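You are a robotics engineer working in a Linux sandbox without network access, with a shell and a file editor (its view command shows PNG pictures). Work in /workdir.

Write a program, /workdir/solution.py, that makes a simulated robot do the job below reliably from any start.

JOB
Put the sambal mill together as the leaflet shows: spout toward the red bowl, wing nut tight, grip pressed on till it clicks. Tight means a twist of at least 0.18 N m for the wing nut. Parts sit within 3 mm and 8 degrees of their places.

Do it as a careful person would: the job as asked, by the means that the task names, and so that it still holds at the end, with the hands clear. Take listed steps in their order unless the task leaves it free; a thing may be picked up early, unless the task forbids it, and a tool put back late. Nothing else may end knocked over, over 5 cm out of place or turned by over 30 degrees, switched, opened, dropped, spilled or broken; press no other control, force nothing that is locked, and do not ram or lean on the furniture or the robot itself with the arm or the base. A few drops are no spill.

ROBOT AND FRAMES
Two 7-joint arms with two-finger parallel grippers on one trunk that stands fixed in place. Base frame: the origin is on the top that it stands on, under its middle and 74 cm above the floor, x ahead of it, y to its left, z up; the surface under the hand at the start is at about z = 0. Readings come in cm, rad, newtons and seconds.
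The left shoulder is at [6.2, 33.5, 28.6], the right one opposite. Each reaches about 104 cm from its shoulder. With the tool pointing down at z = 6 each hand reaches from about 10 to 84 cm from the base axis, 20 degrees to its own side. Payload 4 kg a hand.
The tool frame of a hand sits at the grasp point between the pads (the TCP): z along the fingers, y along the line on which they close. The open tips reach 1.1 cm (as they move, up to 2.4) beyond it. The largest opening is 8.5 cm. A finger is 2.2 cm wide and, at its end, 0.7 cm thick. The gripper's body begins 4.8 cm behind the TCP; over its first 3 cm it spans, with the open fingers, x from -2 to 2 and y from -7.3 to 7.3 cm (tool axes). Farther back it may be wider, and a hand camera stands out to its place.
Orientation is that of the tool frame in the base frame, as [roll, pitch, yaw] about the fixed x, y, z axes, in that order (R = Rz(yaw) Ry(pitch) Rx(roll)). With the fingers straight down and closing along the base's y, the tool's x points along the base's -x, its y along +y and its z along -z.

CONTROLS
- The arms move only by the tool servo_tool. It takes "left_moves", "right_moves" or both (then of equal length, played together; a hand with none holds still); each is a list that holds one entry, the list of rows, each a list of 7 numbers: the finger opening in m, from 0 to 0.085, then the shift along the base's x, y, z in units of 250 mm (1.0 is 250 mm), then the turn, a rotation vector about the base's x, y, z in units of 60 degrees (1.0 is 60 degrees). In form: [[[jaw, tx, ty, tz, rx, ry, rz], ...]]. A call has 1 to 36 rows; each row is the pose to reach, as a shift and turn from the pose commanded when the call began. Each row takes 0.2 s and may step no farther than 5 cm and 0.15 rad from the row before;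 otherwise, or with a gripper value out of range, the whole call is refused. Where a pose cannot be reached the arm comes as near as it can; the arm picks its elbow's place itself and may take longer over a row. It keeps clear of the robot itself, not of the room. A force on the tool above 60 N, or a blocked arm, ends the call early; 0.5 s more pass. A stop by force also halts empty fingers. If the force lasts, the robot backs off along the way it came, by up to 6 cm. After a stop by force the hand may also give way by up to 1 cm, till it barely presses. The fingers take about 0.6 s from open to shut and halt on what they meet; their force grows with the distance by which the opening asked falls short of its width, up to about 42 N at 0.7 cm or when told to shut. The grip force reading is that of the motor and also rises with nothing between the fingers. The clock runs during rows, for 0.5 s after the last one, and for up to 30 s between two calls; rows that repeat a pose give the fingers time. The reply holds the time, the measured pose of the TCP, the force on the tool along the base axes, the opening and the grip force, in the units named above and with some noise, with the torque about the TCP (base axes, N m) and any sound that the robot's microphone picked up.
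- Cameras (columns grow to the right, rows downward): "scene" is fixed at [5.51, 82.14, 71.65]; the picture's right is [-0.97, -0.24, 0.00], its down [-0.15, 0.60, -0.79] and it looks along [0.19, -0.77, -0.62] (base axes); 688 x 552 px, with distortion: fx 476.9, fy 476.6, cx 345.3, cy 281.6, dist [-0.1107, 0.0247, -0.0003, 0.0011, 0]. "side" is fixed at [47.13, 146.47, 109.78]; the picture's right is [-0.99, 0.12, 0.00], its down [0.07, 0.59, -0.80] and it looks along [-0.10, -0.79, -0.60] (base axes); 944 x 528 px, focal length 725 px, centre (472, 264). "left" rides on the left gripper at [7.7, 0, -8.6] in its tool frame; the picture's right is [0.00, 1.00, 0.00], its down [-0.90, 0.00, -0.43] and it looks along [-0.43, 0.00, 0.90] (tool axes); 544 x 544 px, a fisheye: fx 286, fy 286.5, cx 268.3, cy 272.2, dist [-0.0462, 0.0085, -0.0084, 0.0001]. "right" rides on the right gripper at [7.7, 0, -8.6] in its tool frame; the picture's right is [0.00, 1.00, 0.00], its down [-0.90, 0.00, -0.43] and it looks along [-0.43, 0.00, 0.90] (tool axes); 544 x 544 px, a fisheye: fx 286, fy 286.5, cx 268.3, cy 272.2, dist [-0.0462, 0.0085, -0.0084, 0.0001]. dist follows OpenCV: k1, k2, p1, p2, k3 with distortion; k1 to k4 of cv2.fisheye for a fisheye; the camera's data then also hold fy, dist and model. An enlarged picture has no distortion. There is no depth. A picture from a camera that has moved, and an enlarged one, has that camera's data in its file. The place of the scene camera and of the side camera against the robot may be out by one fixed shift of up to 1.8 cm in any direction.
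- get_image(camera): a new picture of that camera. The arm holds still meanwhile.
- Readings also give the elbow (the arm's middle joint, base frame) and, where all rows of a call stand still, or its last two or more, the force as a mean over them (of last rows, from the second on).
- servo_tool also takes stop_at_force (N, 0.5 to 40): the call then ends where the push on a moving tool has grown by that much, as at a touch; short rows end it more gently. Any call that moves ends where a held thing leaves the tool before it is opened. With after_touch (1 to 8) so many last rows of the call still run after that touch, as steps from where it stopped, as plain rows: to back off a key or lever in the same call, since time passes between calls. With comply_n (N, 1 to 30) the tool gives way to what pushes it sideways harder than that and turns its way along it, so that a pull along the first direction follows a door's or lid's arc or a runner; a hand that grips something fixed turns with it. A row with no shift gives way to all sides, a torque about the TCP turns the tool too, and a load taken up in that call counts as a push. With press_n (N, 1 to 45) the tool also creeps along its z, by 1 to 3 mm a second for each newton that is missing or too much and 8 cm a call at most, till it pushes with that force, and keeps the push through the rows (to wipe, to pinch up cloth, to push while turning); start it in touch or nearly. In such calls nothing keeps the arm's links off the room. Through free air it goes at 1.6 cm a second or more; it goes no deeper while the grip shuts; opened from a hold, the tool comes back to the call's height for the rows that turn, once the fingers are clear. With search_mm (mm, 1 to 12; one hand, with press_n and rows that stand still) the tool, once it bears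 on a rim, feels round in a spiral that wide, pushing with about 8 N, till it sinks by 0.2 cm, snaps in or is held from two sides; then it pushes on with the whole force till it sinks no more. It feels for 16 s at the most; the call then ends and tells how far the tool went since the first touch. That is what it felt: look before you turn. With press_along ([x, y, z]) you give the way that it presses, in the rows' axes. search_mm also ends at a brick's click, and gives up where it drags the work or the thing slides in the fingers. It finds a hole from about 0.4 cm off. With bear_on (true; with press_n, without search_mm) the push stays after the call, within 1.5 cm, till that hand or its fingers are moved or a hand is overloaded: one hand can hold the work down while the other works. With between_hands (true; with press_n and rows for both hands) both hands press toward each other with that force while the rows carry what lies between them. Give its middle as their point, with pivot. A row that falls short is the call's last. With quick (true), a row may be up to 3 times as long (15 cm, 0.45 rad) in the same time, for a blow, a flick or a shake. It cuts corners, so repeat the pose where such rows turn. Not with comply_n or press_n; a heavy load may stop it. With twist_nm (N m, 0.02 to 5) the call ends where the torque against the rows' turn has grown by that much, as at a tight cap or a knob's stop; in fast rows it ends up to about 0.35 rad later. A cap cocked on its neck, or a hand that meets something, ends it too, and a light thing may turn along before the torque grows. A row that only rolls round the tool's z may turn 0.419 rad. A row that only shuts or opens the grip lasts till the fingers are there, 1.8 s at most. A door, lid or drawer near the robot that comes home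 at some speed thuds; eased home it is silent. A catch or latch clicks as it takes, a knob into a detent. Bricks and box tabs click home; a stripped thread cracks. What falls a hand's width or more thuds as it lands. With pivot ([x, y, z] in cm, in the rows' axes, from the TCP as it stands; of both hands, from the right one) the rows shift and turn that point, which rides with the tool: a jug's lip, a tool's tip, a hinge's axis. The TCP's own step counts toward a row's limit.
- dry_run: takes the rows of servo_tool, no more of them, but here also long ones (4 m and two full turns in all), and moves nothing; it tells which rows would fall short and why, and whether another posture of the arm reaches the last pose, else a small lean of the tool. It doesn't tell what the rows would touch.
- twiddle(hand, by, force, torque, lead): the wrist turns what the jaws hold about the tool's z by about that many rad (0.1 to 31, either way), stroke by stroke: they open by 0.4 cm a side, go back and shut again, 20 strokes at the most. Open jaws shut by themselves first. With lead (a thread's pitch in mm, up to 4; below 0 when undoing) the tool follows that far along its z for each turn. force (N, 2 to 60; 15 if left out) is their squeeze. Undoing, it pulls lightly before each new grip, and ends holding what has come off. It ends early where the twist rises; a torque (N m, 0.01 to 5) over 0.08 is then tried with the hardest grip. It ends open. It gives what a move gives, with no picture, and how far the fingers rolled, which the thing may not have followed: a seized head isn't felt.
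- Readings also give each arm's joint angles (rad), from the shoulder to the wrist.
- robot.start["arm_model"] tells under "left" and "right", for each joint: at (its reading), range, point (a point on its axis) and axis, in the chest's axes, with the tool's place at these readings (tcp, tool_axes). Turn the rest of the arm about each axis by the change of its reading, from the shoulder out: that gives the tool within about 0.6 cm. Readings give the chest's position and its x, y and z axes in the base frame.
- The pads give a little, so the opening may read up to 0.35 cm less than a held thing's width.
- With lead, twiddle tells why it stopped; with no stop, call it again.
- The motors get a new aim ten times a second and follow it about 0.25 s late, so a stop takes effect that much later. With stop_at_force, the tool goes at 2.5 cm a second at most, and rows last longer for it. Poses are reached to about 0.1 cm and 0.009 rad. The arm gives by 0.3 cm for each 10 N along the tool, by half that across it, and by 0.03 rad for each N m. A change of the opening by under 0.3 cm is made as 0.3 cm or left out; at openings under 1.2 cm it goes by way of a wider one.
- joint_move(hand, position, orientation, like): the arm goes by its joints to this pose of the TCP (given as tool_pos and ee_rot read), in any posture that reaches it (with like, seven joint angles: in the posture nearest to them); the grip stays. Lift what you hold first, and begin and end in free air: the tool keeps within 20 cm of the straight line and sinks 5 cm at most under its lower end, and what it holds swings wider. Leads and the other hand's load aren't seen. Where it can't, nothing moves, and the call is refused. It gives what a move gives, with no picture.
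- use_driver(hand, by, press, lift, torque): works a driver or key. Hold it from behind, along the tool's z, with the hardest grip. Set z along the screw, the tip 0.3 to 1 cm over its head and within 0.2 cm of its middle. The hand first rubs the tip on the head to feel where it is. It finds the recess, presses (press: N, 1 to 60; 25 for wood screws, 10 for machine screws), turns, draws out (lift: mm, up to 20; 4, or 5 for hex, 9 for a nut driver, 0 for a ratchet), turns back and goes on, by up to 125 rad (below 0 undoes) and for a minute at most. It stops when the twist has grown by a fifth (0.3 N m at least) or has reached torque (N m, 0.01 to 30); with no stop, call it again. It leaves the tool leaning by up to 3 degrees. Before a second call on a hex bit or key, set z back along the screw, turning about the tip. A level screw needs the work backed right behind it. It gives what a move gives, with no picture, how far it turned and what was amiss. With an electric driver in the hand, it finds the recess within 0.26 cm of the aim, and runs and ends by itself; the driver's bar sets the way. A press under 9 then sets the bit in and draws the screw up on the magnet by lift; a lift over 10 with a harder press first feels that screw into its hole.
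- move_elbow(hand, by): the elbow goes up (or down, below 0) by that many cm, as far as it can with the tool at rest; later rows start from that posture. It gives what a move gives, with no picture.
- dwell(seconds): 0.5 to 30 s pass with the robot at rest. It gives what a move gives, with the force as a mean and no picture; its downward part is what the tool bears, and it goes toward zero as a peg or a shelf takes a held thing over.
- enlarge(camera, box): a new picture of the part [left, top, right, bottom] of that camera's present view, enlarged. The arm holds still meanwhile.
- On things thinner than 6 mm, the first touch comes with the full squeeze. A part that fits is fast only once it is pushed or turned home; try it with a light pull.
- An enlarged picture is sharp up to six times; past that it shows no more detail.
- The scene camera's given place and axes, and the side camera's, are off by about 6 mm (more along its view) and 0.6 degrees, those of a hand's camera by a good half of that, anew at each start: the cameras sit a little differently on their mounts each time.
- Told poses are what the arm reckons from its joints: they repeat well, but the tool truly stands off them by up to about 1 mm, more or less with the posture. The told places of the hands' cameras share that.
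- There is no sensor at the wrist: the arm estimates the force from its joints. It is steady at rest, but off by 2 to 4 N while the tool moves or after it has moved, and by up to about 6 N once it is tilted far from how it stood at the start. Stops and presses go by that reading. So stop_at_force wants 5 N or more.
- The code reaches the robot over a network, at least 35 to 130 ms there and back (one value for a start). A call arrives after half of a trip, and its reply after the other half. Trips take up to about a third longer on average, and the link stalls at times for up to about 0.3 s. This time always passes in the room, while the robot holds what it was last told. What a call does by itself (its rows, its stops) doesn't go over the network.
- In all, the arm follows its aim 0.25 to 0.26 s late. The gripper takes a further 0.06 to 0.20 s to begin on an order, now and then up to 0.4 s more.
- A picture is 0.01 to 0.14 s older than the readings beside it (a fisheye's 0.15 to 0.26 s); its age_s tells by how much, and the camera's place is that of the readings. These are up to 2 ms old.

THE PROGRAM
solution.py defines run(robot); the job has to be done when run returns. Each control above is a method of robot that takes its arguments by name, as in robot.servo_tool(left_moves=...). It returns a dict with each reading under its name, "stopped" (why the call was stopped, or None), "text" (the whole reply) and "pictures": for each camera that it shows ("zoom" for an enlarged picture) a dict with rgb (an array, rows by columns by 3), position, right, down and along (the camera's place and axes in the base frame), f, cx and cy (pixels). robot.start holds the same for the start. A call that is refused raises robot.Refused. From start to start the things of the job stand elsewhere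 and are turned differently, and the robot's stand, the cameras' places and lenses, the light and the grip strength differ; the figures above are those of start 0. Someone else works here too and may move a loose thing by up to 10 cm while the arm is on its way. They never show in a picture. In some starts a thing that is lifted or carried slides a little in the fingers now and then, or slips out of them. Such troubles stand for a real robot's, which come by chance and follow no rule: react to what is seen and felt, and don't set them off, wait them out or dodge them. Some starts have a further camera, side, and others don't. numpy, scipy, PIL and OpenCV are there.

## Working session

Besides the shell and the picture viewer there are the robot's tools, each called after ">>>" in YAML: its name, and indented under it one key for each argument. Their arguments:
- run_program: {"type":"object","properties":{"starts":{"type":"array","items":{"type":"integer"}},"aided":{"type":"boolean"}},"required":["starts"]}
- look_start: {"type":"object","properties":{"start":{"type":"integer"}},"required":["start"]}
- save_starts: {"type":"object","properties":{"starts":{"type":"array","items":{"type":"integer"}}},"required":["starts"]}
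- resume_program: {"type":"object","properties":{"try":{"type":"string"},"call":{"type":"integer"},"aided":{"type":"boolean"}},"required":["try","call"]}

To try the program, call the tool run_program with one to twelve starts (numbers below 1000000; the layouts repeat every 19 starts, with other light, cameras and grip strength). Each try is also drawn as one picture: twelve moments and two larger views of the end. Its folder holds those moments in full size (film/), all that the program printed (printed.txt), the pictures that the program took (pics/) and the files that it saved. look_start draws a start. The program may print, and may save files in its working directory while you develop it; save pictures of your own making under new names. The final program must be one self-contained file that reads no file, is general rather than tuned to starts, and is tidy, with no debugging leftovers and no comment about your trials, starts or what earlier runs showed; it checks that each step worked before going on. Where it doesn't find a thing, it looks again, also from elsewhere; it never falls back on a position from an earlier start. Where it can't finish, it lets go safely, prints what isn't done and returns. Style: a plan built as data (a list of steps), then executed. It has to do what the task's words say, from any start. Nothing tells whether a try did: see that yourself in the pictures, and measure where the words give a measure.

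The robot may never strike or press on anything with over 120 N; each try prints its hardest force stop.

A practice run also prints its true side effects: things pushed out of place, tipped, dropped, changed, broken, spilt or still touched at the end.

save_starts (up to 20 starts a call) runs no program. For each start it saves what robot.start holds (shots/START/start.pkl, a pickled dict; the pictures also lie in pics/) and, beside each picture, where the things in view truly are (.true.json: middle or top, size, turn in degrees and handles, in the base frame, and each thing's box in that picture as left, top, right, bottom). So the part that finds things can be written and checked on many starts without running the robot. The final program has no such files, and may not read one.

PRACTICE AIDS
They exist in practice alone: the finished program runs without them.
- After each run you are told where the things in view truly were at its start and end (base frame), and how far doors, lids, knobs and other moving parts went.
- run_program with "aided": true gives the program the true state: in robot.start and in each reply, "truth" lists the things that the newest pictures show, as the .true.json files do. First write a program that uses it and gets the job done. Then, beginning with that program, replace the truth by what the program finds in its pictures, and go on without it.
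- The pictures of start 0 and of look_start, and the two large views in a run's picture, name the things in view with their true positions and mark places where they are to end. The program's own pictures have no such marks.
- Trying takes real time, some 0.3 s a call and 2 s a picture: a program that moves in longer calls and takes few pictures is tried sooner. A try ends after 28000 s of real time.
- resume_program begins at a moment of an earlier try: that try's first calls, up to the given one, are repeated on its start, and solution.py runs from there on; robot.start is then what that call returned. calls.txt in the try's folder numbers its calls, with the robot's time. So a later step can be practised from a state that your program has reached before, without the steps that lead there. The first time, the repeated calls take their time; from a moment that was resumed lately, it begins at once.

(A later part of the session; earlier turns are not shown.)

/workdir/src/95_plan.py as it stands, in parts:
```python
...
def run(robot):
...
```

```bash
cd /workdir; cat src/30_shapes.py src/50_views.py
```

```text
# ---------------------------------------------------------------- edge models
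# Edges are arrays of short segments, each a pair of points.

def strokes(corners, step):
    points = [along(a, b, 2 + int(np.linalg.norm(b - a) / step)) for a, b in zip(corners, corners[1:])]
    return np.vstack([np.stack([line[:-1], line[1:]], 1) for line in points])


def ring(radius, z, sides, step):
    count = sides or max(32, int(2 * np.pi * radius / step))
    angles = (np.arange(count + 1) + 0.5) * 2 * np.pi / count
    radius = radius / np.cos(np.pi / count)
    corners = np.c_[radius * np.cos(angles), radius * np.sin(angles), np.full(count + 1, z)]
    return strokes(corners, step) if sides else np.stack([corners[:-1], corners[1:]], 1)


class Solid:
    """A body made from a closed flat outline; a hole counts as a little wider, a body as narrower."""
    CELL = 0.02

    def __init__(self, outline, at=None):
        self.outline = np.array(outline, float)
        self.place = frame() if at is None else at
        self.home = inverse(self.place)
        self.corner = self.outline.min(axis=0) - 4 * self.CELL
        cells = np.round((self.outline - self.corner) / self.CELL).astype(np.int32)
        filled = cv2.fillPoly(np.zeros(cells.max(axis=0)[::-1] + 5, np.uint8), [cells], 1)
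        self.filled = np.array([change(filled, np.ones((5, 5), np.uint8)) for change in (cv2.erode, cv2.dilate)], bool)

    def covers(self, across, up, hole):
        column, row = (np.clip((value - low) / self.CELL + 0.5, 0, size - 1).astype(int)
                       for value, low, size in zip((across, up), self.corner, self.filled.shape[::-1]))
        return self.filled[int(hole), row, column]


class Turned(Solid):
    """A (radius, height) outline swept round z: smoothly, or as a polygon with a flat toward x.

    The corners listed in soft are rounded, and notch is half the width of an opening toward x.
    """

    def __init__(self, outline, sides=0, at=None, soft=(), notch=0.0):
        super().__init__([(radius or -0.1, z) for radius, z in outline], at)
        self.sides, self.soft, self.notch = sides, soft, notch

    def in_notch(self, p):
        return (p[..., 0] > 0) & (np.abs(p[..., 1]) < self.notch)

    def holds(self, points, hole=False):
        p = apply(self.home, points)
        radius = np.hypot(p[..., 0], p[..., 1])
        if self.sides:
            radius = radius * np.cos(wrap(np.arctan2(p[..., 1], p[..., 0]), 2 * np.pi / self.sides))
        return self.covers(radius, p[..., 2], hole) & ~self.in_notch(p)

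    def edges(self, eye, step):
        """The creases, and the outline as seen from the eye."""
        x, y, z = apply(self.home, eye)
        found = []
        for k, (r0, z0) in enumerate(self.outline):
            (r_, z_), (r1, z1) = self.outline[k - 1], self.outline[(k + 1) % len(self.outline)]
            if r0 > 0:
                line = ring(r0, z0, self.sides, step)
                out = line.mean(axis=1)[:, :2] @ (x, y) / r0 - r0
                facing = ((z0 - z_) * out - (r0 - r_) * (z - z0)) * ((z1 - z0) * out - (r1 - r0) * (z - z0))
                found.append(line[facing < 0] if k in self.soft else line)
            if min(r0, r1) <= 0 or z0 == z1:
                continue
            if self.sides:
                angles = (np.arange(self.sides) + 0.5) * 2 * np.pi / self.sides
                r0, r1 = np.array([r0, r1]) / np.cos(np.pi / self.sides)
            else:
                lean = (r0 + (r1 - r0) / (z1 - z0) * (z - z0)) / max(np.hypot(x, y), 1e-6)
                angles = np.arctan2(y, x) + np.arccos(lean) * np.array([-1, 1]) if abs(lean) < 1 else ()
            found += [strokes(np.array([(r0 * np.cos(a), r0 * np.sin(a), z0),
                                        (r1 * np.cos(a), r1 * np.sin(a), z1)]), step) for a in angles]
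        found = np.vstack(found)
        return apply(self.place, found[~self.in_notch(found.mean(axis=1))])


class Slab(Solid):
    """An (x, z) outline that reaches from y = near to y = far."""

    def __init__(self, outline, near, far, at=None):
        super().__init__(outline, at)
        self.near, self.far = near, far

    def holds(self, points, hole=False):
        p = apply(self.home, points)
        between = np.abs(2 * p[..., 1] - self.near - self.far) < abs(self.far - self.near) - 4 * self.CELL
        return between & self.covers(p[..., 0], p[..., 2], hole)

    def edges(self, eye, step):
        faces = np.array([np.insert(self.outline, 1, y, axis=1) for y in (self.near, self.far)])
        lines = [np.vstack([face, face[:1]]) for face in faces] + list(faces.swapaxes(0, 1))
        return apply(self.place, np.vstack([strokes(line, step) for line in lines]))


def tube(inner, outer, bottom, top, **options):
    return Turned([(inner, bottom), (outer, bottom), (outer, top), (inner, top)], **options)


def block(low, high):
    (x0, y0, z0), (x1, y1, z1) = low, high
    return Slab([(x0, z0), (x1, z0), (x1, z1), (x0, z1)], y0, y1)


@dataclass
class Shape:
    solids: list
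    holes: list = field(default_factory=list)     # solids cut out of the others
    plain: list = field(default_factory=list)     # solids that hide edges but show none

    def edge_points(self, eye, step):
        """Points on the edges and the edges' directions there."""
        found = np.vstack([solid.edges(eye, step) for solid in self.solids + self.holes])
        return found.mean(axis=1), unit(found[:, 1] - found[:, 0])

    def hides(self, points, eye):
        steps = np.r_[np.arange(0.04, 0.6, 0.06), np.arange(0.6, 6, 0.13), np.arange(6, 22, 0.3)]
        path = points[:, None] + unit(eye - points)[:, None] * steps[:, None]
        inside = np.any([solid.holds(path) for solid in self.solids + self.plain], axis=0)
        for hole in self.holes:
            inside &= ~hole.holds(path, True)
        return inside.any(axis=1)


# ---------------------------------------------------------------- pictures

MOUNT = np.array([[0, -0.9026, -0.4305, 7.76], [1, 0, 0, 0], [0, -0.4305, 0.9026, -8.6], [0, 0, 0, 1]])


class Lens:
    """A hand camera; fix is the correction to its told place, in its own axes."""

    def __init__(self, picture):
        self.data = {key: value for key, value in picture.items() if key != "rgb"}
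        self.size = picture["rgb"].shape[1::-1]
        self.fix = np.eye(4)


def to_pixels(data, points):
    """Project points given in a camera's own axes."""
    x, y, z = np.moveaxis(points, -1, 0)
    if data.get("model") == "fisheye":
        off = np.maximum(np.hypot(x, y), 1e-9)
        angle = np.minimum(np.arctan2(off, z), 1.3)
        scale = angle * np.polyval(np.r_[data["dist"][::-1], 1], angle ** 2) / off
    else:
        scale = 1 / np.maximum(z, 1e-3)
    return np.stack([data["f"] * x * scale + data["cx"] - 0.5,
                     data.get("fy", data["f"]) * y * scale + data["cy"] - 0.5], -1)


def in_sight(eye, points, blockers):
    """Which points have none of the balls between them and the eye."""
    rays, centres = points - eye, blockers[:, :3] - eye
    nearest = unit(rays) @ centres.T
    depth = np.clip(nearest, 0, np.linalg.norm(rays, axis=1, keepdims=True) - 0.15)
    return ~np.any(np.sum(centres ** 2, axis=1) - 2 * depth * nearest + depth ** 2 < blockers[:, 3] ** 2, axis=1)


class View:
    """One picture from a hand camera, with the balls that may stand in its way."""

    def __init__(self, picture, lens, opening, others=()):
        self.data, self.lens = picture, lens
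        self.rgb = picture["rgb"].astype(np.float32)
        self.told = frame(picture["position"])
        self.told[:3, :3] = Rotation.from_matrix(
            np.array([picture["right"], picture["down"], picture["along"]]).T).as_matrix()
        self.tool = self.told @ inverse(MOUNT)
        own = np.vstack([finger_balls(opening), BODY_BALLS[:13]])
        self.blockers = np.vstack([carry(self.tool, own + (0, 0, 0, 0.06)), *others])
        self._slopes, self.plans = {}, {}

    @property
    def pose(self):
        return self.told @ self.lens.fix

    @property
    def eye(self):
        return self.pose[:3, 3]

    def project(self, points, fix=None):
        pose = self.pose if fix is None else self.pose @ fix
        return to_pixels(self.data, (points - pose[:3, 3]) @ pose[:3, :3])

    def pixel_size(self, point):
        """The length that one pixel covers at a point."""
        across = unit(np.cross(point - self.eye, self.pose[:3, 1]))
        return 0.1 / np.linalg.norm(self.project(point + 0.1 * across) - self.project(point))

    def frames(self, pixels, border=3):
        inside = np.all((pixels > border) & (pixels < np.array(self.rgb.shape[1::-1]) - 1 - border), axis=-1)
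        if self.data.get("model") == "fisheye":
            inside &= np.hypot(pixels[..., 0] - self.data["cx"], pixels[..., 1] - self.data["cy"]) < self.data["f"]
        return inside

    def shows(self, points):
        """Which points are in the picture and not behind the robot."""
        return self.frames(self.project(points)) & in_sight(self.eye, points, self.blockers)

    def slopes(self, blur):
        """Colour gradients along columns and rows, scaled to read as the height of a step."""
        blur = round(max(blur, 1.0) * 2) / 2
        if blur not in self._slopes:
            smooth = cv2.GaussianBlur(self.rgb, (0, 0), blur) * float(2.5 * np.hypot(blur, 1) / 8)
            self._slopes[blur] = cv2.Sobel(smooth, cv2.CV_32F, 1, 0), cv2.Sobel(smooth, cv2.CV_32F, 0, 1)
        return self._slopes[blur]


def sample(image, pixels):
    flat = pixels.reshape(-1, 2).astype(np.float32)
    pad = -len(flat) % 1024
    flat = np.vstack([flat, np.zeros((pad, 2), np.float32)]).reshape(-1, 1024, 2)
    values = cv2.remap(image, flat, None, cv2.INTER_LINEAR, borderMode=cv2.BORDER_REPLICATE)
    values = values.reshape((-1,) + image.shape[2:])
    return values[:len(values) - pad].reshape(pixels.shape[:-1] + image.shape[2:])


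# ---------------------------------------------------------------- fitting models to pictures

def visible_edges(shape, pose, view, step, screens=()):
    """The model's edge points that the view should show, and their normals in the picture."""
    eye = apply(inverse(pose), view.eye)
    points, directions = shape.edge_points(eye, step)
    keep = view.shows(apply(pose, points))
    points, directions = points[keep], directions[keep]
    keep = ~shape.hides(points, eye)
    for other, place in screens:
        home = inverse(place)
        keep &= ~other.hides(apply(home @ pose, points), apply(home, view.eye))
    points, directions = points[keep], directions[keep]
    tangents = view.project(apply(pose, points + 0.01 * directions)) - view.project(apply(pose, points))
    return points, unit(tangents)[:, ::-1] * (1, -1)


def edge_strength(view, pixels, normals, blur):
    """How clearly an edge runs through each pixel across the given normal, from 0 to 1."""
    across, down = (sample(image, pixels) for image in view.slopes(blur))
    facing = np.sum((across * normals[..., :1] + down * normals[..., 1:]) ** 2, axis=-1)
    askew = np.sum((across * normals[..., 1:] - down * normals[..., :1]) ** 2, axis=-1)
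    return facing / (facing + 6 * askew + 14.0 ** 2)


def search(shape, pose, views, reach, turns=(0.0,), steps=8, screens=(), plane=np.eye(3)):
    """Slide and turn the model in a plane (two axes and its normal); give the best pose and its mean edge strength."""
    ticks = np.linspace(-reach, reach, 2 * steps + 1)
    slides = np.array(grid(ticks, ticks, [0])) @ plane
    best = (0.0, pose)
    for turn in turns:
        turned = nudged(pose, np.r_[0, 0, 0, turn * plane[2]])
        total, count = np.zeros(len(slides)), 0
        for view in views:
            points, normals = visible_edges(shape, turned, view, max(0.25, reach / steps), screens)
            if len(points):
                points, normals = (column[::1 + len(column) // 160] for column in (points, normals))
                pixels = view.project(apply(turned, points) + slides[:, None])
                blur = 0.4 * reach / steps / view.pixel_size(pose[:3, 3])
                total += (edge_strength(view, pixels, normals, min(blur, 8)) * view.frames(pixels)).sum(axis=1)
                count += len(points)
        score = total.max() / max(count, 20)
        if score > best[0]:
            best = (score, shifted(turned, slides[total.argmax()]))
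    return best[1], best[0]


def edges_near(view, pixels, normals, reach):
    """For each point up to three edges along its normal: their offsets and weights."""
    offsets = np.arange(-reach - 1, reach + 2)
    tangents = normals[:, ::-1] * (1, -1)
    spots = (pixels[:, None, None] + normals[:, None, None] * offsets[:, None, None]
             + tangents[:, None, None] * np.array([-3, -1.5, 0, 1.5, 3])[:, None])
    across, down = (sample(image, spots).mean(axis=2) for image in view.slopes(1))
    height = np.linalg.norm(across * normals[:, None, :1] + down * normals[:, None, 1:], axis=-1)
    askew = np.linalg.norm(across * normals[:, None, 1:] - down * normals[:, None, :1], axis=-1)
    before, here, after = height[:, :-2], height[:, 1:-1], height[:, 2:]
    peak = (here >= before) & (here > after) & (here > 5) & (here > 2 * askew[:, 1:-1])
    place = offsets[1:-1] + 0.5 * (before - after) / np.minimum(before - 2 * here + after, -1e-6)
    order = np.argsort(-here * peak, axis=1)[:, :3]
    weight = peak * here ** 2 / (here ** 2 + 14.0 ** 2)
    return np.take_along_axis(place * peak, order, 1), np.take_along_axis(weight, order, 1)


FLAT = (5, 5, 0, 0, 0, 0.5)
SURE = 0.55               # the support from which a fit is believed


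@dataclass
class Fit:
    pose: np.ndarray
    support: float        # the share of the model's visible edges that the pictures bear out
    spread: np.ndarray    # the doubt left in each of the six degrees of freedom
    fixes: list           # for each camera, how it has to be moved in its own axes


def refine(shape, pose, views, doubt=FLAT, slack=0.25, screens=(), camera_doubt=(0,) * 6, anchor=None):
    """Fit the pose to the edges in the views.

    doubt is how far the pose may be off in x, y, z and the three turns (0 holds it fixed), and camera_doubt
    the same for each camera. An anchor, one of the screens, is taken to be in place and shows the cameras' errors.
    """
    lenses = list(dict.fromkeys(view.lens for view in views))
    doubts = np.r_[doubt, np.tile(camera_doubt, len(lenses))]
    free = np.flatnonzero(doubts)
    state = np.zeros(len(doubts))

    def matches(view, body, width):
        """For each visible edge point: how its pixel moves with the state, and the edges near it."""
        first = 6 + 6 * lenses.index(view.lens)

        def place(state):
            return nudged(pose, state[:6]) if body is shape else anchor[1]

        def project(points, state):
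            return view.project(apply(place(state), points), nudged(np.eye(4), state[first:first + 6]))

        size = view.pixel_size(nudged(pose, state[:6])[:3, 3])
        hiding = [screen for screen in [*screens, (shape, nudged(pose, state[:6]))] if screen[0] is not body]
        points, normals = visible_edges(body, place(state), view, max(0.08, 7 * size), hiding)
        if len(points) < 5:
            return None
        pixels, spread = project(points, state), max(width / size / 2, 0.022 / size, 1.0)
        slopes = [np.sum((project(points, state + 1e-4 * np.eye(len(state))[k]) - pixels) * normals, 1) / 1e-4 for k in free]
        return (np.array(slopes).T, *edges_near(view, pixels, normals, int(2 * spread) + 2),
                np.full((len(points), 1), spread), np.full((len(points), 1), body is shape))

    for width in slack * np.array([1, 0.4, 0.15, 0]):
        rows = [matches(view, body, width) for view in views for body in [shape] + ([anchor[0]] if anchor else [])]
        if not any(row and row[-1].any() for row in rows):
            return Fit(pose, 0.0, np.array(doubt), [np.eye(4)] * len(lenses))
        slopes, offsets, weights, spread, own = (np.vstack(column) for column in zip(*filter(None, rows)))
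        step = np.zeros(len(free))
        for shrink in (1, 1, 0.8, 0.8, 0.6, 0.6):
            misses = offsets - (slopes @ step)[:, None]
            noise = np.maximum(spread * shrink, 0.9)
            belief = weights * np.exp(-0.5 * (misses / noise) ** 2)
            belief = belief / (belief.sum(axis=1, keepdims=True) + 0.15) / noise ** 2
            normal = slopes.T @ (slopes * belief.sum(axis=1, keepdims=True)) + np.diag(doubts[free] ** -2)
            step = np.linalg.solve(normal, slopes.T @ (belief * offsets).sum(axis=1) - state[free] / doubts[free] ** 2)
        state[free] += step
    left = np.zeros(len(state))
    left[free] = np.sqrt(np.diag(np.linalg.inv(normal)))
    borne_out = np.any((np.abs(misses) < 1.8 * spread) & (weights > 0.15), axis=1)
    return Fit(nudged(pose, state[:6]), float(borne_out[own[:, 0]].mean()), left[:6],
               [nudged(np.eye(4), step) for step in state[6:].reshape(-1, 6)])
```

```bash
cd /workdir; cat dev/stack.py; python dev/stack.py /tmp/a.jpg 3 1400 runs/024_start0/ov*ident_spacer.jpg runs/024_start0/ov194_sight_spacer.jpg runs/024_start2/ov219_sight_spacer.jpg runs/024_start6/ov272_sight_spacer.jpg; grep -B16 -A2 "fit sight brass.*sup 0.1" runs/024_start0/log.txt | cut -c1-200
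```

```text
import sys
from PIL import Image, ImageDraw
out=sys.argv[1]; cols=int(sys.argv[2]); w=int(sys.argv[3]); ims=[]
for f in sys.argv[4:]:
    im=Image.open(f).convert('RGB'); im=im.resize((w,int(im.size[1]*w/im.size[0])),Image.LANCZOS)
    ImageDraw.Draw(im).text((3,3),'/'.join(f.split('/')[-2:])[-40:],fill=(255,0,255)); ims.append(im)
h=max(i.size[1] for i in ims); W=Image.new('RGB',(cols*w,h*((len(ims)+cols-1)//cols)))
for n,im in enumerate(ims): W.paste(im,((n%cols)*w,(n//cols)*h))
W.save(out)
    fit sight brass spacer [0.04 0.01 0.09] [0. 0. 0.] sup 0.98
[174 366s] l servo  [18.73 -3.62  3.73]  F [ 0.5 -0.5  0.1] Mz -0.01 w 2.28 
[175 367s] l servo  [18.78 -3.66  5.72] z=3.59 F [ 0.7 -1.6 -0.9] Mz -0.17 w 2.28 
[176 368s] l servo  [18.75 -3.62 12.72] z=10.59 F [1.2 0.2 0.1] Mz -0.03 w 2.28 
[177 370s] l joint  [14.95  7.25 19.2 ] z=17.07 F [ 0.5 -1.1  0.6] Mz -0.05 w 2.28 
[178 372s] l servo  [18.2   3.92 21.16] z=19.03 F [-0.3  0.8  0.5] Mz -0.23 w 2.76  heard: thud
[179 375s] l dwell  [18.17  3.93 21.15] z=19.02 F [-0.4  0.9  0.5] Mz -0.23 w 2.76 
[180 376s] l servo  [18.17  3.93 21.15]  F [-0.5  0.8  0.6] Mz -0.24 w 3.04 
[181 378s] r joint  [ 35.01 -46.54  42.63]  F [-0.2  1.6  1.4] Mz 0.1 w 3.88 
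[182 385s] l joint  [ 6.62 11.45 36.64]  F [0.7 0.2 1.8] Mz -0.19 w 3.04 
[185 394s] l joint  [34.99 46.54 42.54]  F [-0.4 -0.5  1.3] Mz 0.07 w 3.04 
[186 400s] r joint  [19.02 -4.35 29.78]  F [0.7 0.7 1.2] Mz 0.11 w 3.88 
 IDENT peg board [18. -4.] 167 | peg94 brass70 nylon35 nylon30 | peg board err 0.09,0 brass spacer err 7.10,0 BAD 2s
[190 410s] r joint  [ 34.94 -46.56  42.56]  F [-0.4  0.   1.4] Mz 0.11 w 3.88 
[191 411s] l servo  [35.   46.51 42.54]  F [-0.2 -0.4  1.2] Mz 0.06 w 3.64 
[192 415s] l joint  [21.82 -8.23 10.69]  F [ 0.1 -0.4  0.7] Mz 0.1 w 3.64 
    fit sight brass spacer [-0.03  0.21  0.02] [0. 0. 0.] sup 0.14
[195 418s] l servo  [ 24.82 -12.75  17.4 ]  F [0.7 0.5 1.2] Mz 0.09 w 3.64 
[196 419s] r joint  [ 34.94 -46.54  42.57]  F [-0.3  0.2  1.3] Mz 0.11 w 3.88 
```

View /tmp/a.jpg

```text
read_image /tmp/a.jpg failed: ret.returncode=1, ret.stderr=b'convert: the picture is 4200x2800 pixels; each side may be at most 4096\n'
```

```bash
cd /workdir; python dev/stack.py /tmp/a.jpg 3 400 runs/024_start0/ov*ident_spacer.jpg runs/024_start0/ov194_sight_spacer.jpg; ls runs/024_start0/ov*ident_spacer.jpg; grep -h "IDENT" runs/024_start*/log.txt | grep -E "peg board" | cut -c1-170
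```

```text
runs/024_start0/ov043_ident_spacer.jpg
 IDENT peg board [20. -5.] 217 | peg93 brass100 nylon87 | peg board err 0.13,0 brass spacer err 0.12,0 nylon washer err 0.17,0 1s
 IDENT peg board [20. -5.] 239 | peg96 brass88 nylon50 nylon50 | brass spacer err 0.12,0 peg board err 0.10,0 1s
 IDENT peg board [21. -6.] 206 | peg90 brass86 nylon52 nylon45 | brass spacer err 0.08,0 peg board err 0.13,1 1s
 IDENT peg board [18. -4.] 167 | peg94 brass70 nylon35 nylon30 | peg board err 0.09,0 brass spacer err 7.10,0 BAD 2s
 IDENT peg board [21. -4.] 225 | peg92 brass100 nylon91 | peg board err 0.08,1 brass spacer err 0.13,0 nylon washer err 0.07,0 1s
 IDENT peg board [21. -7.] 197 | peg69 brass87 nylon31 nylon20 | brass spacer err 0.05,0 peg board err 0.09,0 2s
 IDENT peg board [21. -7.] 210 | peg81 brass81 nylon37 nylon38 | brass spacer err 0.05,0 peg board err 0.09,0 2s
 IDENT peg board [21. -5.] 281 | peg91 brass66 nylon37 nylon35 | peg board err 0.12,1 brass spacer err 19.31,0 BAD 2s
 IDENT peg board [ 25. -16.] 220 | peg91 brass100 nylon92 | peg board err 0.24,0 brass spacer err 0.31,0 nylon washer err 0.27,0 1s
 IDENT peg board [ 25. -17.] 242 | peg95 brass88 nylon50 nylon49 | brass spacer err 0.25,0 peg board err 0.19,0 1s
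 IDENT peg board [ 25. -17.] 242 | peg78 brass83 nylon52 nylon51 | brass spacer err 0.23,0 peg board err 0.11,1 1s
 IDENT peg board [ 25. -16.] 277 | peg92 brass61 nylon42 nylon38 | peg board err 0.13,0 brass spacer err 17.72,0 BAD 1s
 IDENT peg board [  4. -13.] 197 | peg92 brass100 nylon92 | peg board err 0.21,0 brass spacer err 0.16,0 nylon washer err 0.15,0 1s
 IDENT peg board [  4. -13.] 247 | peg62 brass22 brass40 nylon27 nylon21 | peg board err 0.32,0 1s
 IDENT peg board [ 12. -19.] 210 | peg92 brass100 nylon96 | peg board err 0.04,0 brass spacer err 0.03,0 nylon washer err 0.01,0 1s
 IDENT peg board [ 12. -20.] 250 | peg92 brass100 nylon59 | brass spacer err 0.10,0 peg board err 0.15,0 nylon washer err 12.21,0 BAD 1s
 IDENT peg board [ 11. -20.] 271 | peg88 brass58 nylon46 nylon45 | peg board err 0.10,1 brass spacer [ 10.91 -22.63   1.6 ] tilt 0 ([19.5, -21.6, 0.3], 180) 1s
 IDENT peg board [18. -8.] 211 | peg92 brass100 nylon90 | peg board err 0.30,1 brass spacer err 0.29,0 nylon washer err 0.26,0 1s
 IDENT peg board [18. -9.] 217 | peg92 brass88 nylon49 nylon48 | brass spacer err 0.18,0 peg board err 0.19,1 1s
 IDENT peg board [ 19. -10.] 190 | peg86 brass84 nylon43 nylon42 | brass spacer err 0.24,0 peg board err 0.20,0 2s
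 IDENT peg board [18. -9.] 253 | peg92 brass71 nylon30 nylon35 | peg board err 0.26,1 brass spacer err 10.52,0 BAD 2s
```

View /tmp/a.jpg

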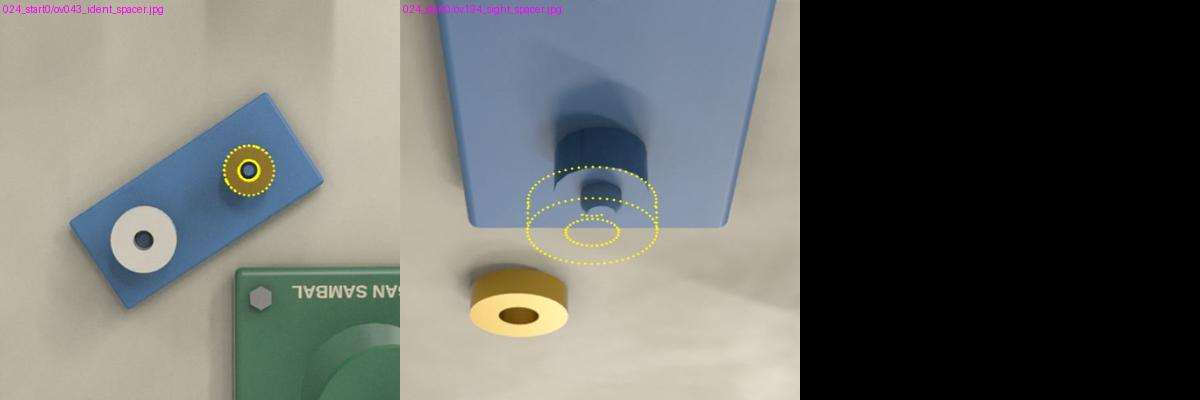

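```bash
cd /workdir; for s in 0 1 2 3 5 6; do echo "-- $s"; awk '/== drop/,0' runs/024_start$s/log.txt | grep IDENT | grep -v -E "IDENT (peg|nylon|brass)" | cut -c7-190 | tail -14; done | cut -c1-175 | head -70; python - <<'EOF'
import glob,subprocess
fs=[]
for s in (0,1,3,5,6):
    g=sorted(glob.glob(f'/workdir/runs/024_start{s}/ov*ident_*.jpg'))
    g=[f for f in g if int(f.split('/ov')[1][:3])>75]
    fs+= [f for f in g if 'hopper' in f][-1:]+[f for f in g if 'burr' in f][-2:]+[f for f in g if 'nut' in f][-1:]
subprocess.run(['python','dev/stack.py','/tmp/a.jpg','5','300']+fs)
EOF
```

```text
-- 0
 crank grip [15. 19.] 93 | crank42 crank89 | crank grip [15.56 16.18  1.18] tilt 86 ([15.5, 19.2, 1.4], 86) 1s
 crank [61. 33.] 131 | crank50 crank38 crank30 crank36 | 7s
 upper burr [ 35. -33.] 129 | upper19 upper31 spout11 lower13 hoppe8 | 5s
 upper burr [  2. -20.] 132 | upper7 upper5 spout7 lower5 hoppe7 | 4s
 upper burr [ -3. -37.] 98 | upper9 upper16 spout17 lower13 hoppe7 | 4s
 upper burr [3. 8.] 89 | upper9 upper0 spout4 lower1 hoppe2 | 6s
 upper burr [ -5. -12.] 339 | upper11 upper37 spout19 lower9 hoppe13 | 5s
 upper burr [ -5. -10.] 266 | upper31 upper33 spout31 lower39 hoppe16 | 6s
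 upper burr [-3. 26.] 40 | upper3 upper20 spout15 lower3 hoppe10 | 6s
 upper burr [ 36. -35.] 149 | upper21 upper83 spout18 lower23 hoppe16 | upper burr [ 35.93 -32.67   3.1 ] tilt 104 ([35.2, -37.2, 2.0], 103) 5s
 lower burr [39. 10.] 142 | lower60 lower49 lower79 spout14 upper25 hoppe16 | lower burr [39.59 10.72  3.  ] tilt 180 ([39.6, 10.8, 1.5], 180) 14s
 hopper [ 17. -16.] 344 | hoppe44 hoppe49 hoppe58 spout32 lower43 upper25 | hopper [ 15.01 -15.04   5.8 ] tilt 180 ([15.4, -15.2, 3.4], 174) 7s
 spouted pan [34. 32.] 527 | spout77 spout57 lower27 upper19 hoppe41 | spouted pan err 0.26,0 7s
 spouted pan [35. 34.] 512 | spout85 spout60 lower24 upper24 hoppe49 | spouted pan err 0.20,1 9s
-- 1
 wing nut [43. 54.] 40 | wing29 wing39 wing44 wing43 spout23 lower13 upper10 hoppe15 | 5s
 wing nut [14. -1.] 39 | wing31 wing40 wing39 wing39 spout22 lower22 upper18 hoppe11 | 12s
 wing nut [44. 11.] 50 | wing13 wing16 wing18 wing16 spout12 lower4 upper8 hoppe8 | 9s
 wing nut [ 28. -11.] 59 | wing13 wing23 wing26 wing22 spout16 lower4 upper3 hoppe5 | 5s
 wing nut [38. 17.] 32 | wing20 wing24 wing29 wing29 spout15 lower15 upper14 hoppe8 | 9s
 wing nut [33. 66.] 40 | wing32 wing29 wing31 wing33 spout12 lower11 upper13 hoppe5 | 5s
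 wing nut [29. 44.] 24 | wing34 wing30 wing36 wing36 spout14 lower11 upper19 hoppe8 | 5s
 wing nut [ 72. -38.] 23 | wing15 wing20 wing21 wing21 spout13 lower7 upper12 hoppe8 | 4s
 wing nut [10. 26.] 33 | wing32 wing33 wing70 wing38 spout16 lower17 upper16 hoppe11 | wing nut [ 9.74 26.36  0.9 ] tilt 90 ([10.3, 25.5, 0.9], 90) 4s
 crank [  3. -22.] 139 | crank36 crank67 crank42 crank37 | crank [  2.16 -17.73   1.54] tilt 90 ([3.4, -22.9, 1.3], 90) 10s
 upper burr [ 12. -42.] 170 | upper20 upper76 spout17 lower22 hoppe17 | upper burr [ 15.58 -44.23   3.1 ] tilt 104 ([13.1, -40.3, 2.0], 103) 6s
 lower burr [17. 53.] 156 | lower96 lower52 lower81 spout19 upper26 hoppe13 | lower burr err 0.16,0 6s
 lower burr [24. 57.] 163 | lower85 lower58 lower90 spout18 upper39 hoppe23 | lower burr err 3.00,0 BAD 3s
 hopper [ 26. -25.] 227 | hoppe21 hoppe40 hoppe84 spout22 lower29 upper15 | hopper [ 25.64 -23.72   5.8 ] tilt 180 ([25.6, -23.6, 2.9], 180) 5s
-- 2
 wing nut [46. 20.] 11 | wing29 wing30 wing41 wing35 spout23 lower18 upper20 hoppe9 | 9s
 wing nut [  4. -13.] 139 | wing27 wing45 wing30 wing39 spout16 lower9 upper18 hoppe13 | 5s
 wing nut [46. -4.] 230 | wing39 wing63 wing70 wing69 spout33 lower23 upper20 hoppe24 | wing nut [50.77 -3.32  0.9 ] tilt 90 ([4.0, 20.9, 0.9], 90) 8s
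 crank [ 4. 16.] 164 | crank78 crank38 crank34 crank46 | crank err 0.15,0 7s
 crank [ 7. 17.] 146 | crank83 crank33 crank37 crank54 | crank err 0.15,1 9s
 upper burr [ 4. 22.] 70 | upper19 upper31 spout14 lower19 hoppe11 | 6s
 upper burr [ 60. -57.] 65 | upper14 upper34 spout22 lower18 hoppe11 | 6s
 upper burr [-4. 39.] 42 | upper5 upper11 spout7 lower6 hoppe7 | 4s
 upper burr [ 3. 64.] 52 | upper16 upper34 spout22 lower19 hoppe11 | 4s
 lower burr [40. 38.] 141 | lower63 lower33 lower78 spout15 upper19 hoppe15 | lower burr [40.18 36.44  3.  ] tilt 180 ([40.2, 36.5, 1.5], 180) 5s
 hopper [ 18. -28.] 189 | hoppe25 hoppe23 hoppe20 spout15 lower23 upper21 | 4s
 hopper [ 12. -23.] 160 | hoppe12 hoppe29 hoppe92 spout23 lower27 upper21 | hopper [ 13.42 -24.53   5.8 ] tilt 180 ([13.2, -24.6, 2.9], 180) 5s
 spouted pan [58. 36.] 509 | spout85 spout57 lower18 upper25 hoppe47 | spouted pan err 0.11,1 8s
 spouted pan [58. 39.] 489 | spout84 spout55 lower25 upper24 hoppe46 | spouted pan err 0.29,1 9s
-- 3
 crank grip [-12.   8.] 106 | crank17 crank98 | crank grip [-12.79   5.88   1.18] tilt 86 ([-11.0, 7.8, 1.4], 86) 1s
 crank [50. 33.] 178 | crank32 crank76 crank48 crank38 | crank [54.04 35.49  1.54] tilt 90 ([49.2, 33.7, 1.3], 90) 8s
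 upper burr [53. 28.] 135 | upper23 upper44 spout18 lower23 hoppe16 | 6s
 upper burr [ 38. -38.] 120 | upper18 upper29 spout10 lower33 hoppe8 | 5s
 upper burr [ 26. -32.] 56 | upper15 upper78 spout14 lower21 hoppe12 | upper burr [ 23.99 -29.6    3.1 ] tilt 104 ([28.5, -30.7, 2.0], 103) 4s
 lower burr [34. 13.] 148 | lower63 lower28 lower79 spout13 upper19 hoppe11 | lower burr [34.73 14.18  3.  ] tilt 180 ([34.6, 14.0, 1.5], 180) 8s
 hopper [-15.  23.] 444 | hoppe23 hoppe55 hoppe19 spout23 lower15 upper20 | hopper [-19.52  23.42   2.51] tilt 68 ([37.7, -23.0, 2.9], 180) 4s
 spouted pan [8. 8.] 499 | spout50 spout59 lower28 upper24 hoppe34 | spouted pan [7.39 5.89 2.38] tilt 180 ([9.6, 8.1, 3.2], 19) 16s
-- 5
 wing nut [-11.  -1.] 38 | wing8 wing12 wing12 wing12 spout9 lower4 upper6 hoppe8 | 7s
 wing nut [ 2. 15.] 47 | wing83 wing48 wing47 wing52 spout11 lower22 upper27 hoppe12 | wing nut err 0.08,1 7s
 wing nut [-11.  -2.] 31 | wing23 wing22 wing63 wing25 spout15 lower6 upper7 hoppe7 | wing nut err 20.54,48 BAD 3s
 crank grip [ 7. 17.] 98 | crank35 crank99 | crank grip [ 5.04 16.28  1.18] tilt 86 ([7.5, 17.4, 1.4], 86) 0s
 crank [50. 24.] 141 | crank83 crank50 crank50 crank68 | crank err 0.24,1 7s
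 crank [47. 20.] 151 | crank29 crank64 crank50 crank26 | crank [44.36 23.11  1.54] tilt 90 ([46.7, 18.6, 1.3], 90) 12s
 upper burr [ 1. 15.] 95 | upper22 upper19 spout24 lower13 hoppe8 | 7s
 upper burr [-7. 43.] 72 | upper9 upper13 spout9 lower7 hoppe10 | 6s
 upper burr [ -7. -31.] 224 | upper20 upper67 spout26 lower26 hoppe26 | upper burr [ -7.91 -29.97   3.1 ] tilt 104 ([-3.4, -30.1, 2.0], 103) 7s
 lower burr [10. -5.] 114 | lower27 lower87 lower37 spout22 upper27 hoppe17 | lower burr [ 8.08 -1.56  2.8 ] tilt 90 ([9.2, -2.4, 2.7], 89) 11s
 hopper [-2. -5.] 282 | hoppe62 hoppe53 hoppe50 spout53 lower0 upper29 | hopper [-1.88 -3.81  0.  ] tilt 0 ([19.7, -10.4, 3.5], 173) 6s
 spouted pan [ 21. -21.] 531 | spout59 spout50 lower25 upper23 hoppe29 | spouted pan err 0.56,0 BAD 22s
-- 6
 upper burr [21.  0.] 56 | upper23 upper25 spout22 lower25 hoppe16 | 13s
 upper burr [ 1. 15.] 716 | upper36 upper23 spout27 lower84 hoppe35 | lower burr err 0.16,0 7s
```

View /tmp/a.jpg

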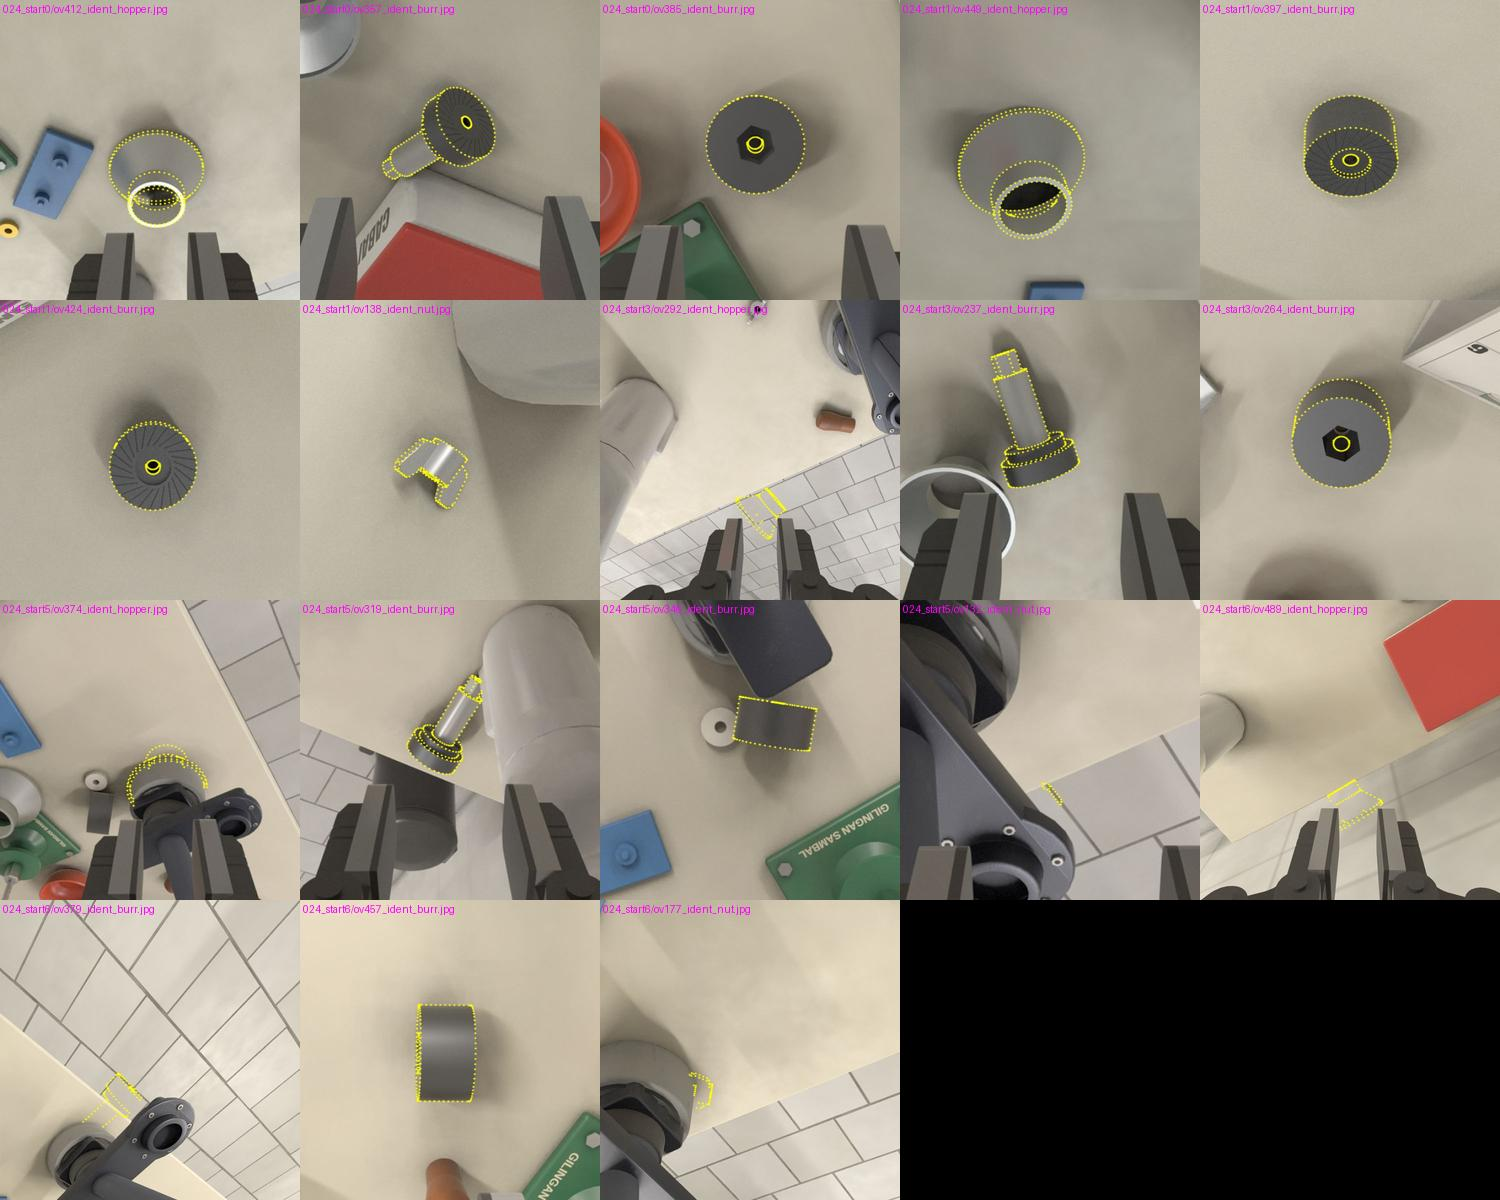

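```bash
cd /workdir; grep -n "fit sight brass" runs/024_start3/log.txt | tail -4 | cut -c1-20 | tr '\n' ' '; awk '/fit sight brass/{c++} c>=5 && n<14{print; n++}' runs/024_start3/log.txt | cut -c1-150; cat src/10_geom.py | sed -n 1,122p
```

```text
131:    fit sight br 133:    fit sight br 135:    fit sight br 137:    fit sight br     fit sight brass spacer [ 0.01 -0.01 -0.01] [0. 0. 0.] sup 0.98
[165 340s] l servo {'stop_at_force': 9.0} [ 17.74 -12.72   6.77]  F [ 0.5 -1.8  2.4] Mz 0.05 w 3.63 
    fit sight brass spacer [-0.13 -0.01 -0.02] [0. 0. 0.] sup 1.00
[167 343s] l servo {'stop_at_force': 9.0} [ 16.01 -13.61   4.38]  F [-0.2 -1.8  0.2] Mz -0.15 w 3.63 
    fit sight brass spacer [0.16 0.01 0.03] [0. 0. 0.] sup 1.00
[169 345s] l servo {'stop_at_force': 9.0} [ 14.79 -14.4    2.49]  F [ 0.6 -1.7  0.2] Mz -0.09 w 3.63 
    fit sight brass spacer [0.01 0.03 0.02] [0. 0. 0.] sup 1.00
  TRUTH moved brass spacer [13.9, -15.0, 0.3] -> [13.3, -15.4, 0.3] 35.0
[171 346s] l servo  [ 14.97 -14.49   2.78]  F [ 3.1 -2.2  6.1] Mz -0.23 w 1.19 
[172 348s] l servo  [ 14.97 -14.47   2.79]  F [ 1.5 -2.5  0.6] Mz -0.23 w 2.97 
[173 350s] l servo  [ 19.72 -11.38   9.51]  F [-1.4 -1.2  0.7] Mz -0.02 w 2.97 
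[174 358s] l joint  [35.   46.5  42.52]  F [ 0.7 -0.4 -0.4] Mz -0.08 w 2.97 
[175 359s] r servo  [ 34.99 -46.57  42.53]  F [-0.1  0.2  0.1] Mz 0.02 w 3.17 
[176 367s] r joint  [ 38.33 -35.94  11.36]  F [-0.2  0.9 -0.5] Mz 0.08 w 3.17 
# ---------------------------------------------------------------- geometry

def frame(at=(0, 0, 0), yaw=0.0, pitch=0.0, roll=0.0):
    pose = np.eye(4)
    pose[:3, :3] = Rotation.from_euler("xyz", [roll, pitch, yaw]).as_matrix()
    pose[:3, 3] = at
    return pose


def inverse(pose):
    return np.linalg.inv(pose)


def shifted(pose, by):
    pose = pose.copy()
    pose[..., :3, 3] += by
    return pose


def nudged(pose, step):
    """The pose shifted by step[:3] and turned in place by step[3:], in its parent's axes."""
    pose = shifted(pose, step[:3])
    pose[:3, :3] = Rotation.from_rotvec(step[3:]).as_matrix() @ pose[:3, :3]
    return pose


def difference(start, goal):
    """The step that nudges start onto goal."""
    turn = Rotation.from_matrix(goal[:3, :3] @ start[:3, :3].T).as_rotvec()
    return np.r_[goal[:3, 3] - start[:3, 3], turn]


def apply(pose, points):
    if np.ndim(points) == 1:
        return pose[..., :3, :3] @ points + pose[..., :3, 3]
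    return np.asarray(points, float) @ np.swapaxes(pose[..., :3, :3], -1, -2) + pose[..., None, :3, 3]


def unit(v):
    return v / np.maximum(np.linalg.norm(v, axis=-1, keepdims=True), 1e-9)


def wrap(angle, period=2 * np.pi):
    return (angle + period / 2) % period - period / 2


def yaw_of(pose):
    return np.arctan2(pose[1, 0], pose[0, 0])


def tilt_of(pose):
    return np.arccos(np.clip(pose[2, 2], -1, 1))


def pointing_down(at, yaw, lean=0.0):
    """A tool pose with the camera side toward yaw and the wrist leaning to that side by lean."""
    return frame(at, yaw, lean) @ frame(roll=np.pi)


def along(a, b, count):
    return np.linspace(np.asarray(a, float), np.asarray(b, float), count)


def balls(centres, radius):
    centres = np.asarray(centres, float).reshape(-1, 3)
    return np.c_[centres, np.full(len(centres), radius)]


def carry(pose, balls):
    return np.c_[apply(pose, balls[:, :3]), balls[:, 3]]


def grid(xs, ys, zs):
    return list(itertools.product(xs, ys, zs))


# ---------------------------------------------------------------- obstacles
# An obstacle is a function that gives the signed distance of points from it.

def _outside(gaps):
    return np.linalg.norm(np.maximum(gaps, 0), axis=-1) + np.minimum(gaps.max(axis=-1), 0)


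def box(pose, low, high):
    middle, half = (np.add(high, low) / 2, np.subtract(high, low) / 2)
    return lambda p: _outside(np.abs((p - pose[:3, 3]) @ pose[:3, :3] - middle) - half)


def drum(pose, radius, bottom, top, bore=-np.inf):
    def distance(p):
        p = (p - pose[:3, 3]) @ pose[:3, :3]
        out = np.hypot(p[..., 0], p[..., 1])
        return _outside(np.stack([np.maximum(out - radius, bore - out),
                                  np.abs(p[..., 2] - (top + bottom) / 2) - (top - bottom) / 2], -1))
    return distance


def rod_distance(p, a, b):
    t = np.clip(np.sum((p - a) * (b - a), -1, keepdims=True)
                / np.maximum(np.sum((b - a) ** 2, -1, keepdims=True), 1e-9), 0, 1)
    return np.linalg.norm(p - a - t * (b - a), axis=-1)


def rod(a, b, radius):
    return lambda p: rod_distance(p, np.asarray(a, float), np.asarray(b, float)) - radius


def wall(point, normal):
    return lambda p: (p - point) @ normal


def padded(obstacle, margin):
    return lambda p: obstacle(p) - margin


TRUNK = [drum(frame(), 5.3, 0, 4.8), drum(frame(), 3.8, 0, 9),
         box(frame(), (-11, -2.9, 7.8), (6.4, 2.9, 10.5)),
         rod((0, 0, 10), (-16, 0, 71), 2.2), rod((-16, 0, 71), (-11, 0, 85), 8)]
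TRUNK_BALLS = np.vstack([balls([(0, 0, 1), (0, 0, 3.5)], 5.4), balls(along((-9, 0, 9), (4.5, 0, 9), 5), 3.4),
                         balls(along((0, 0, 10), (-16, 0, 71), 18), 2.6)])
```

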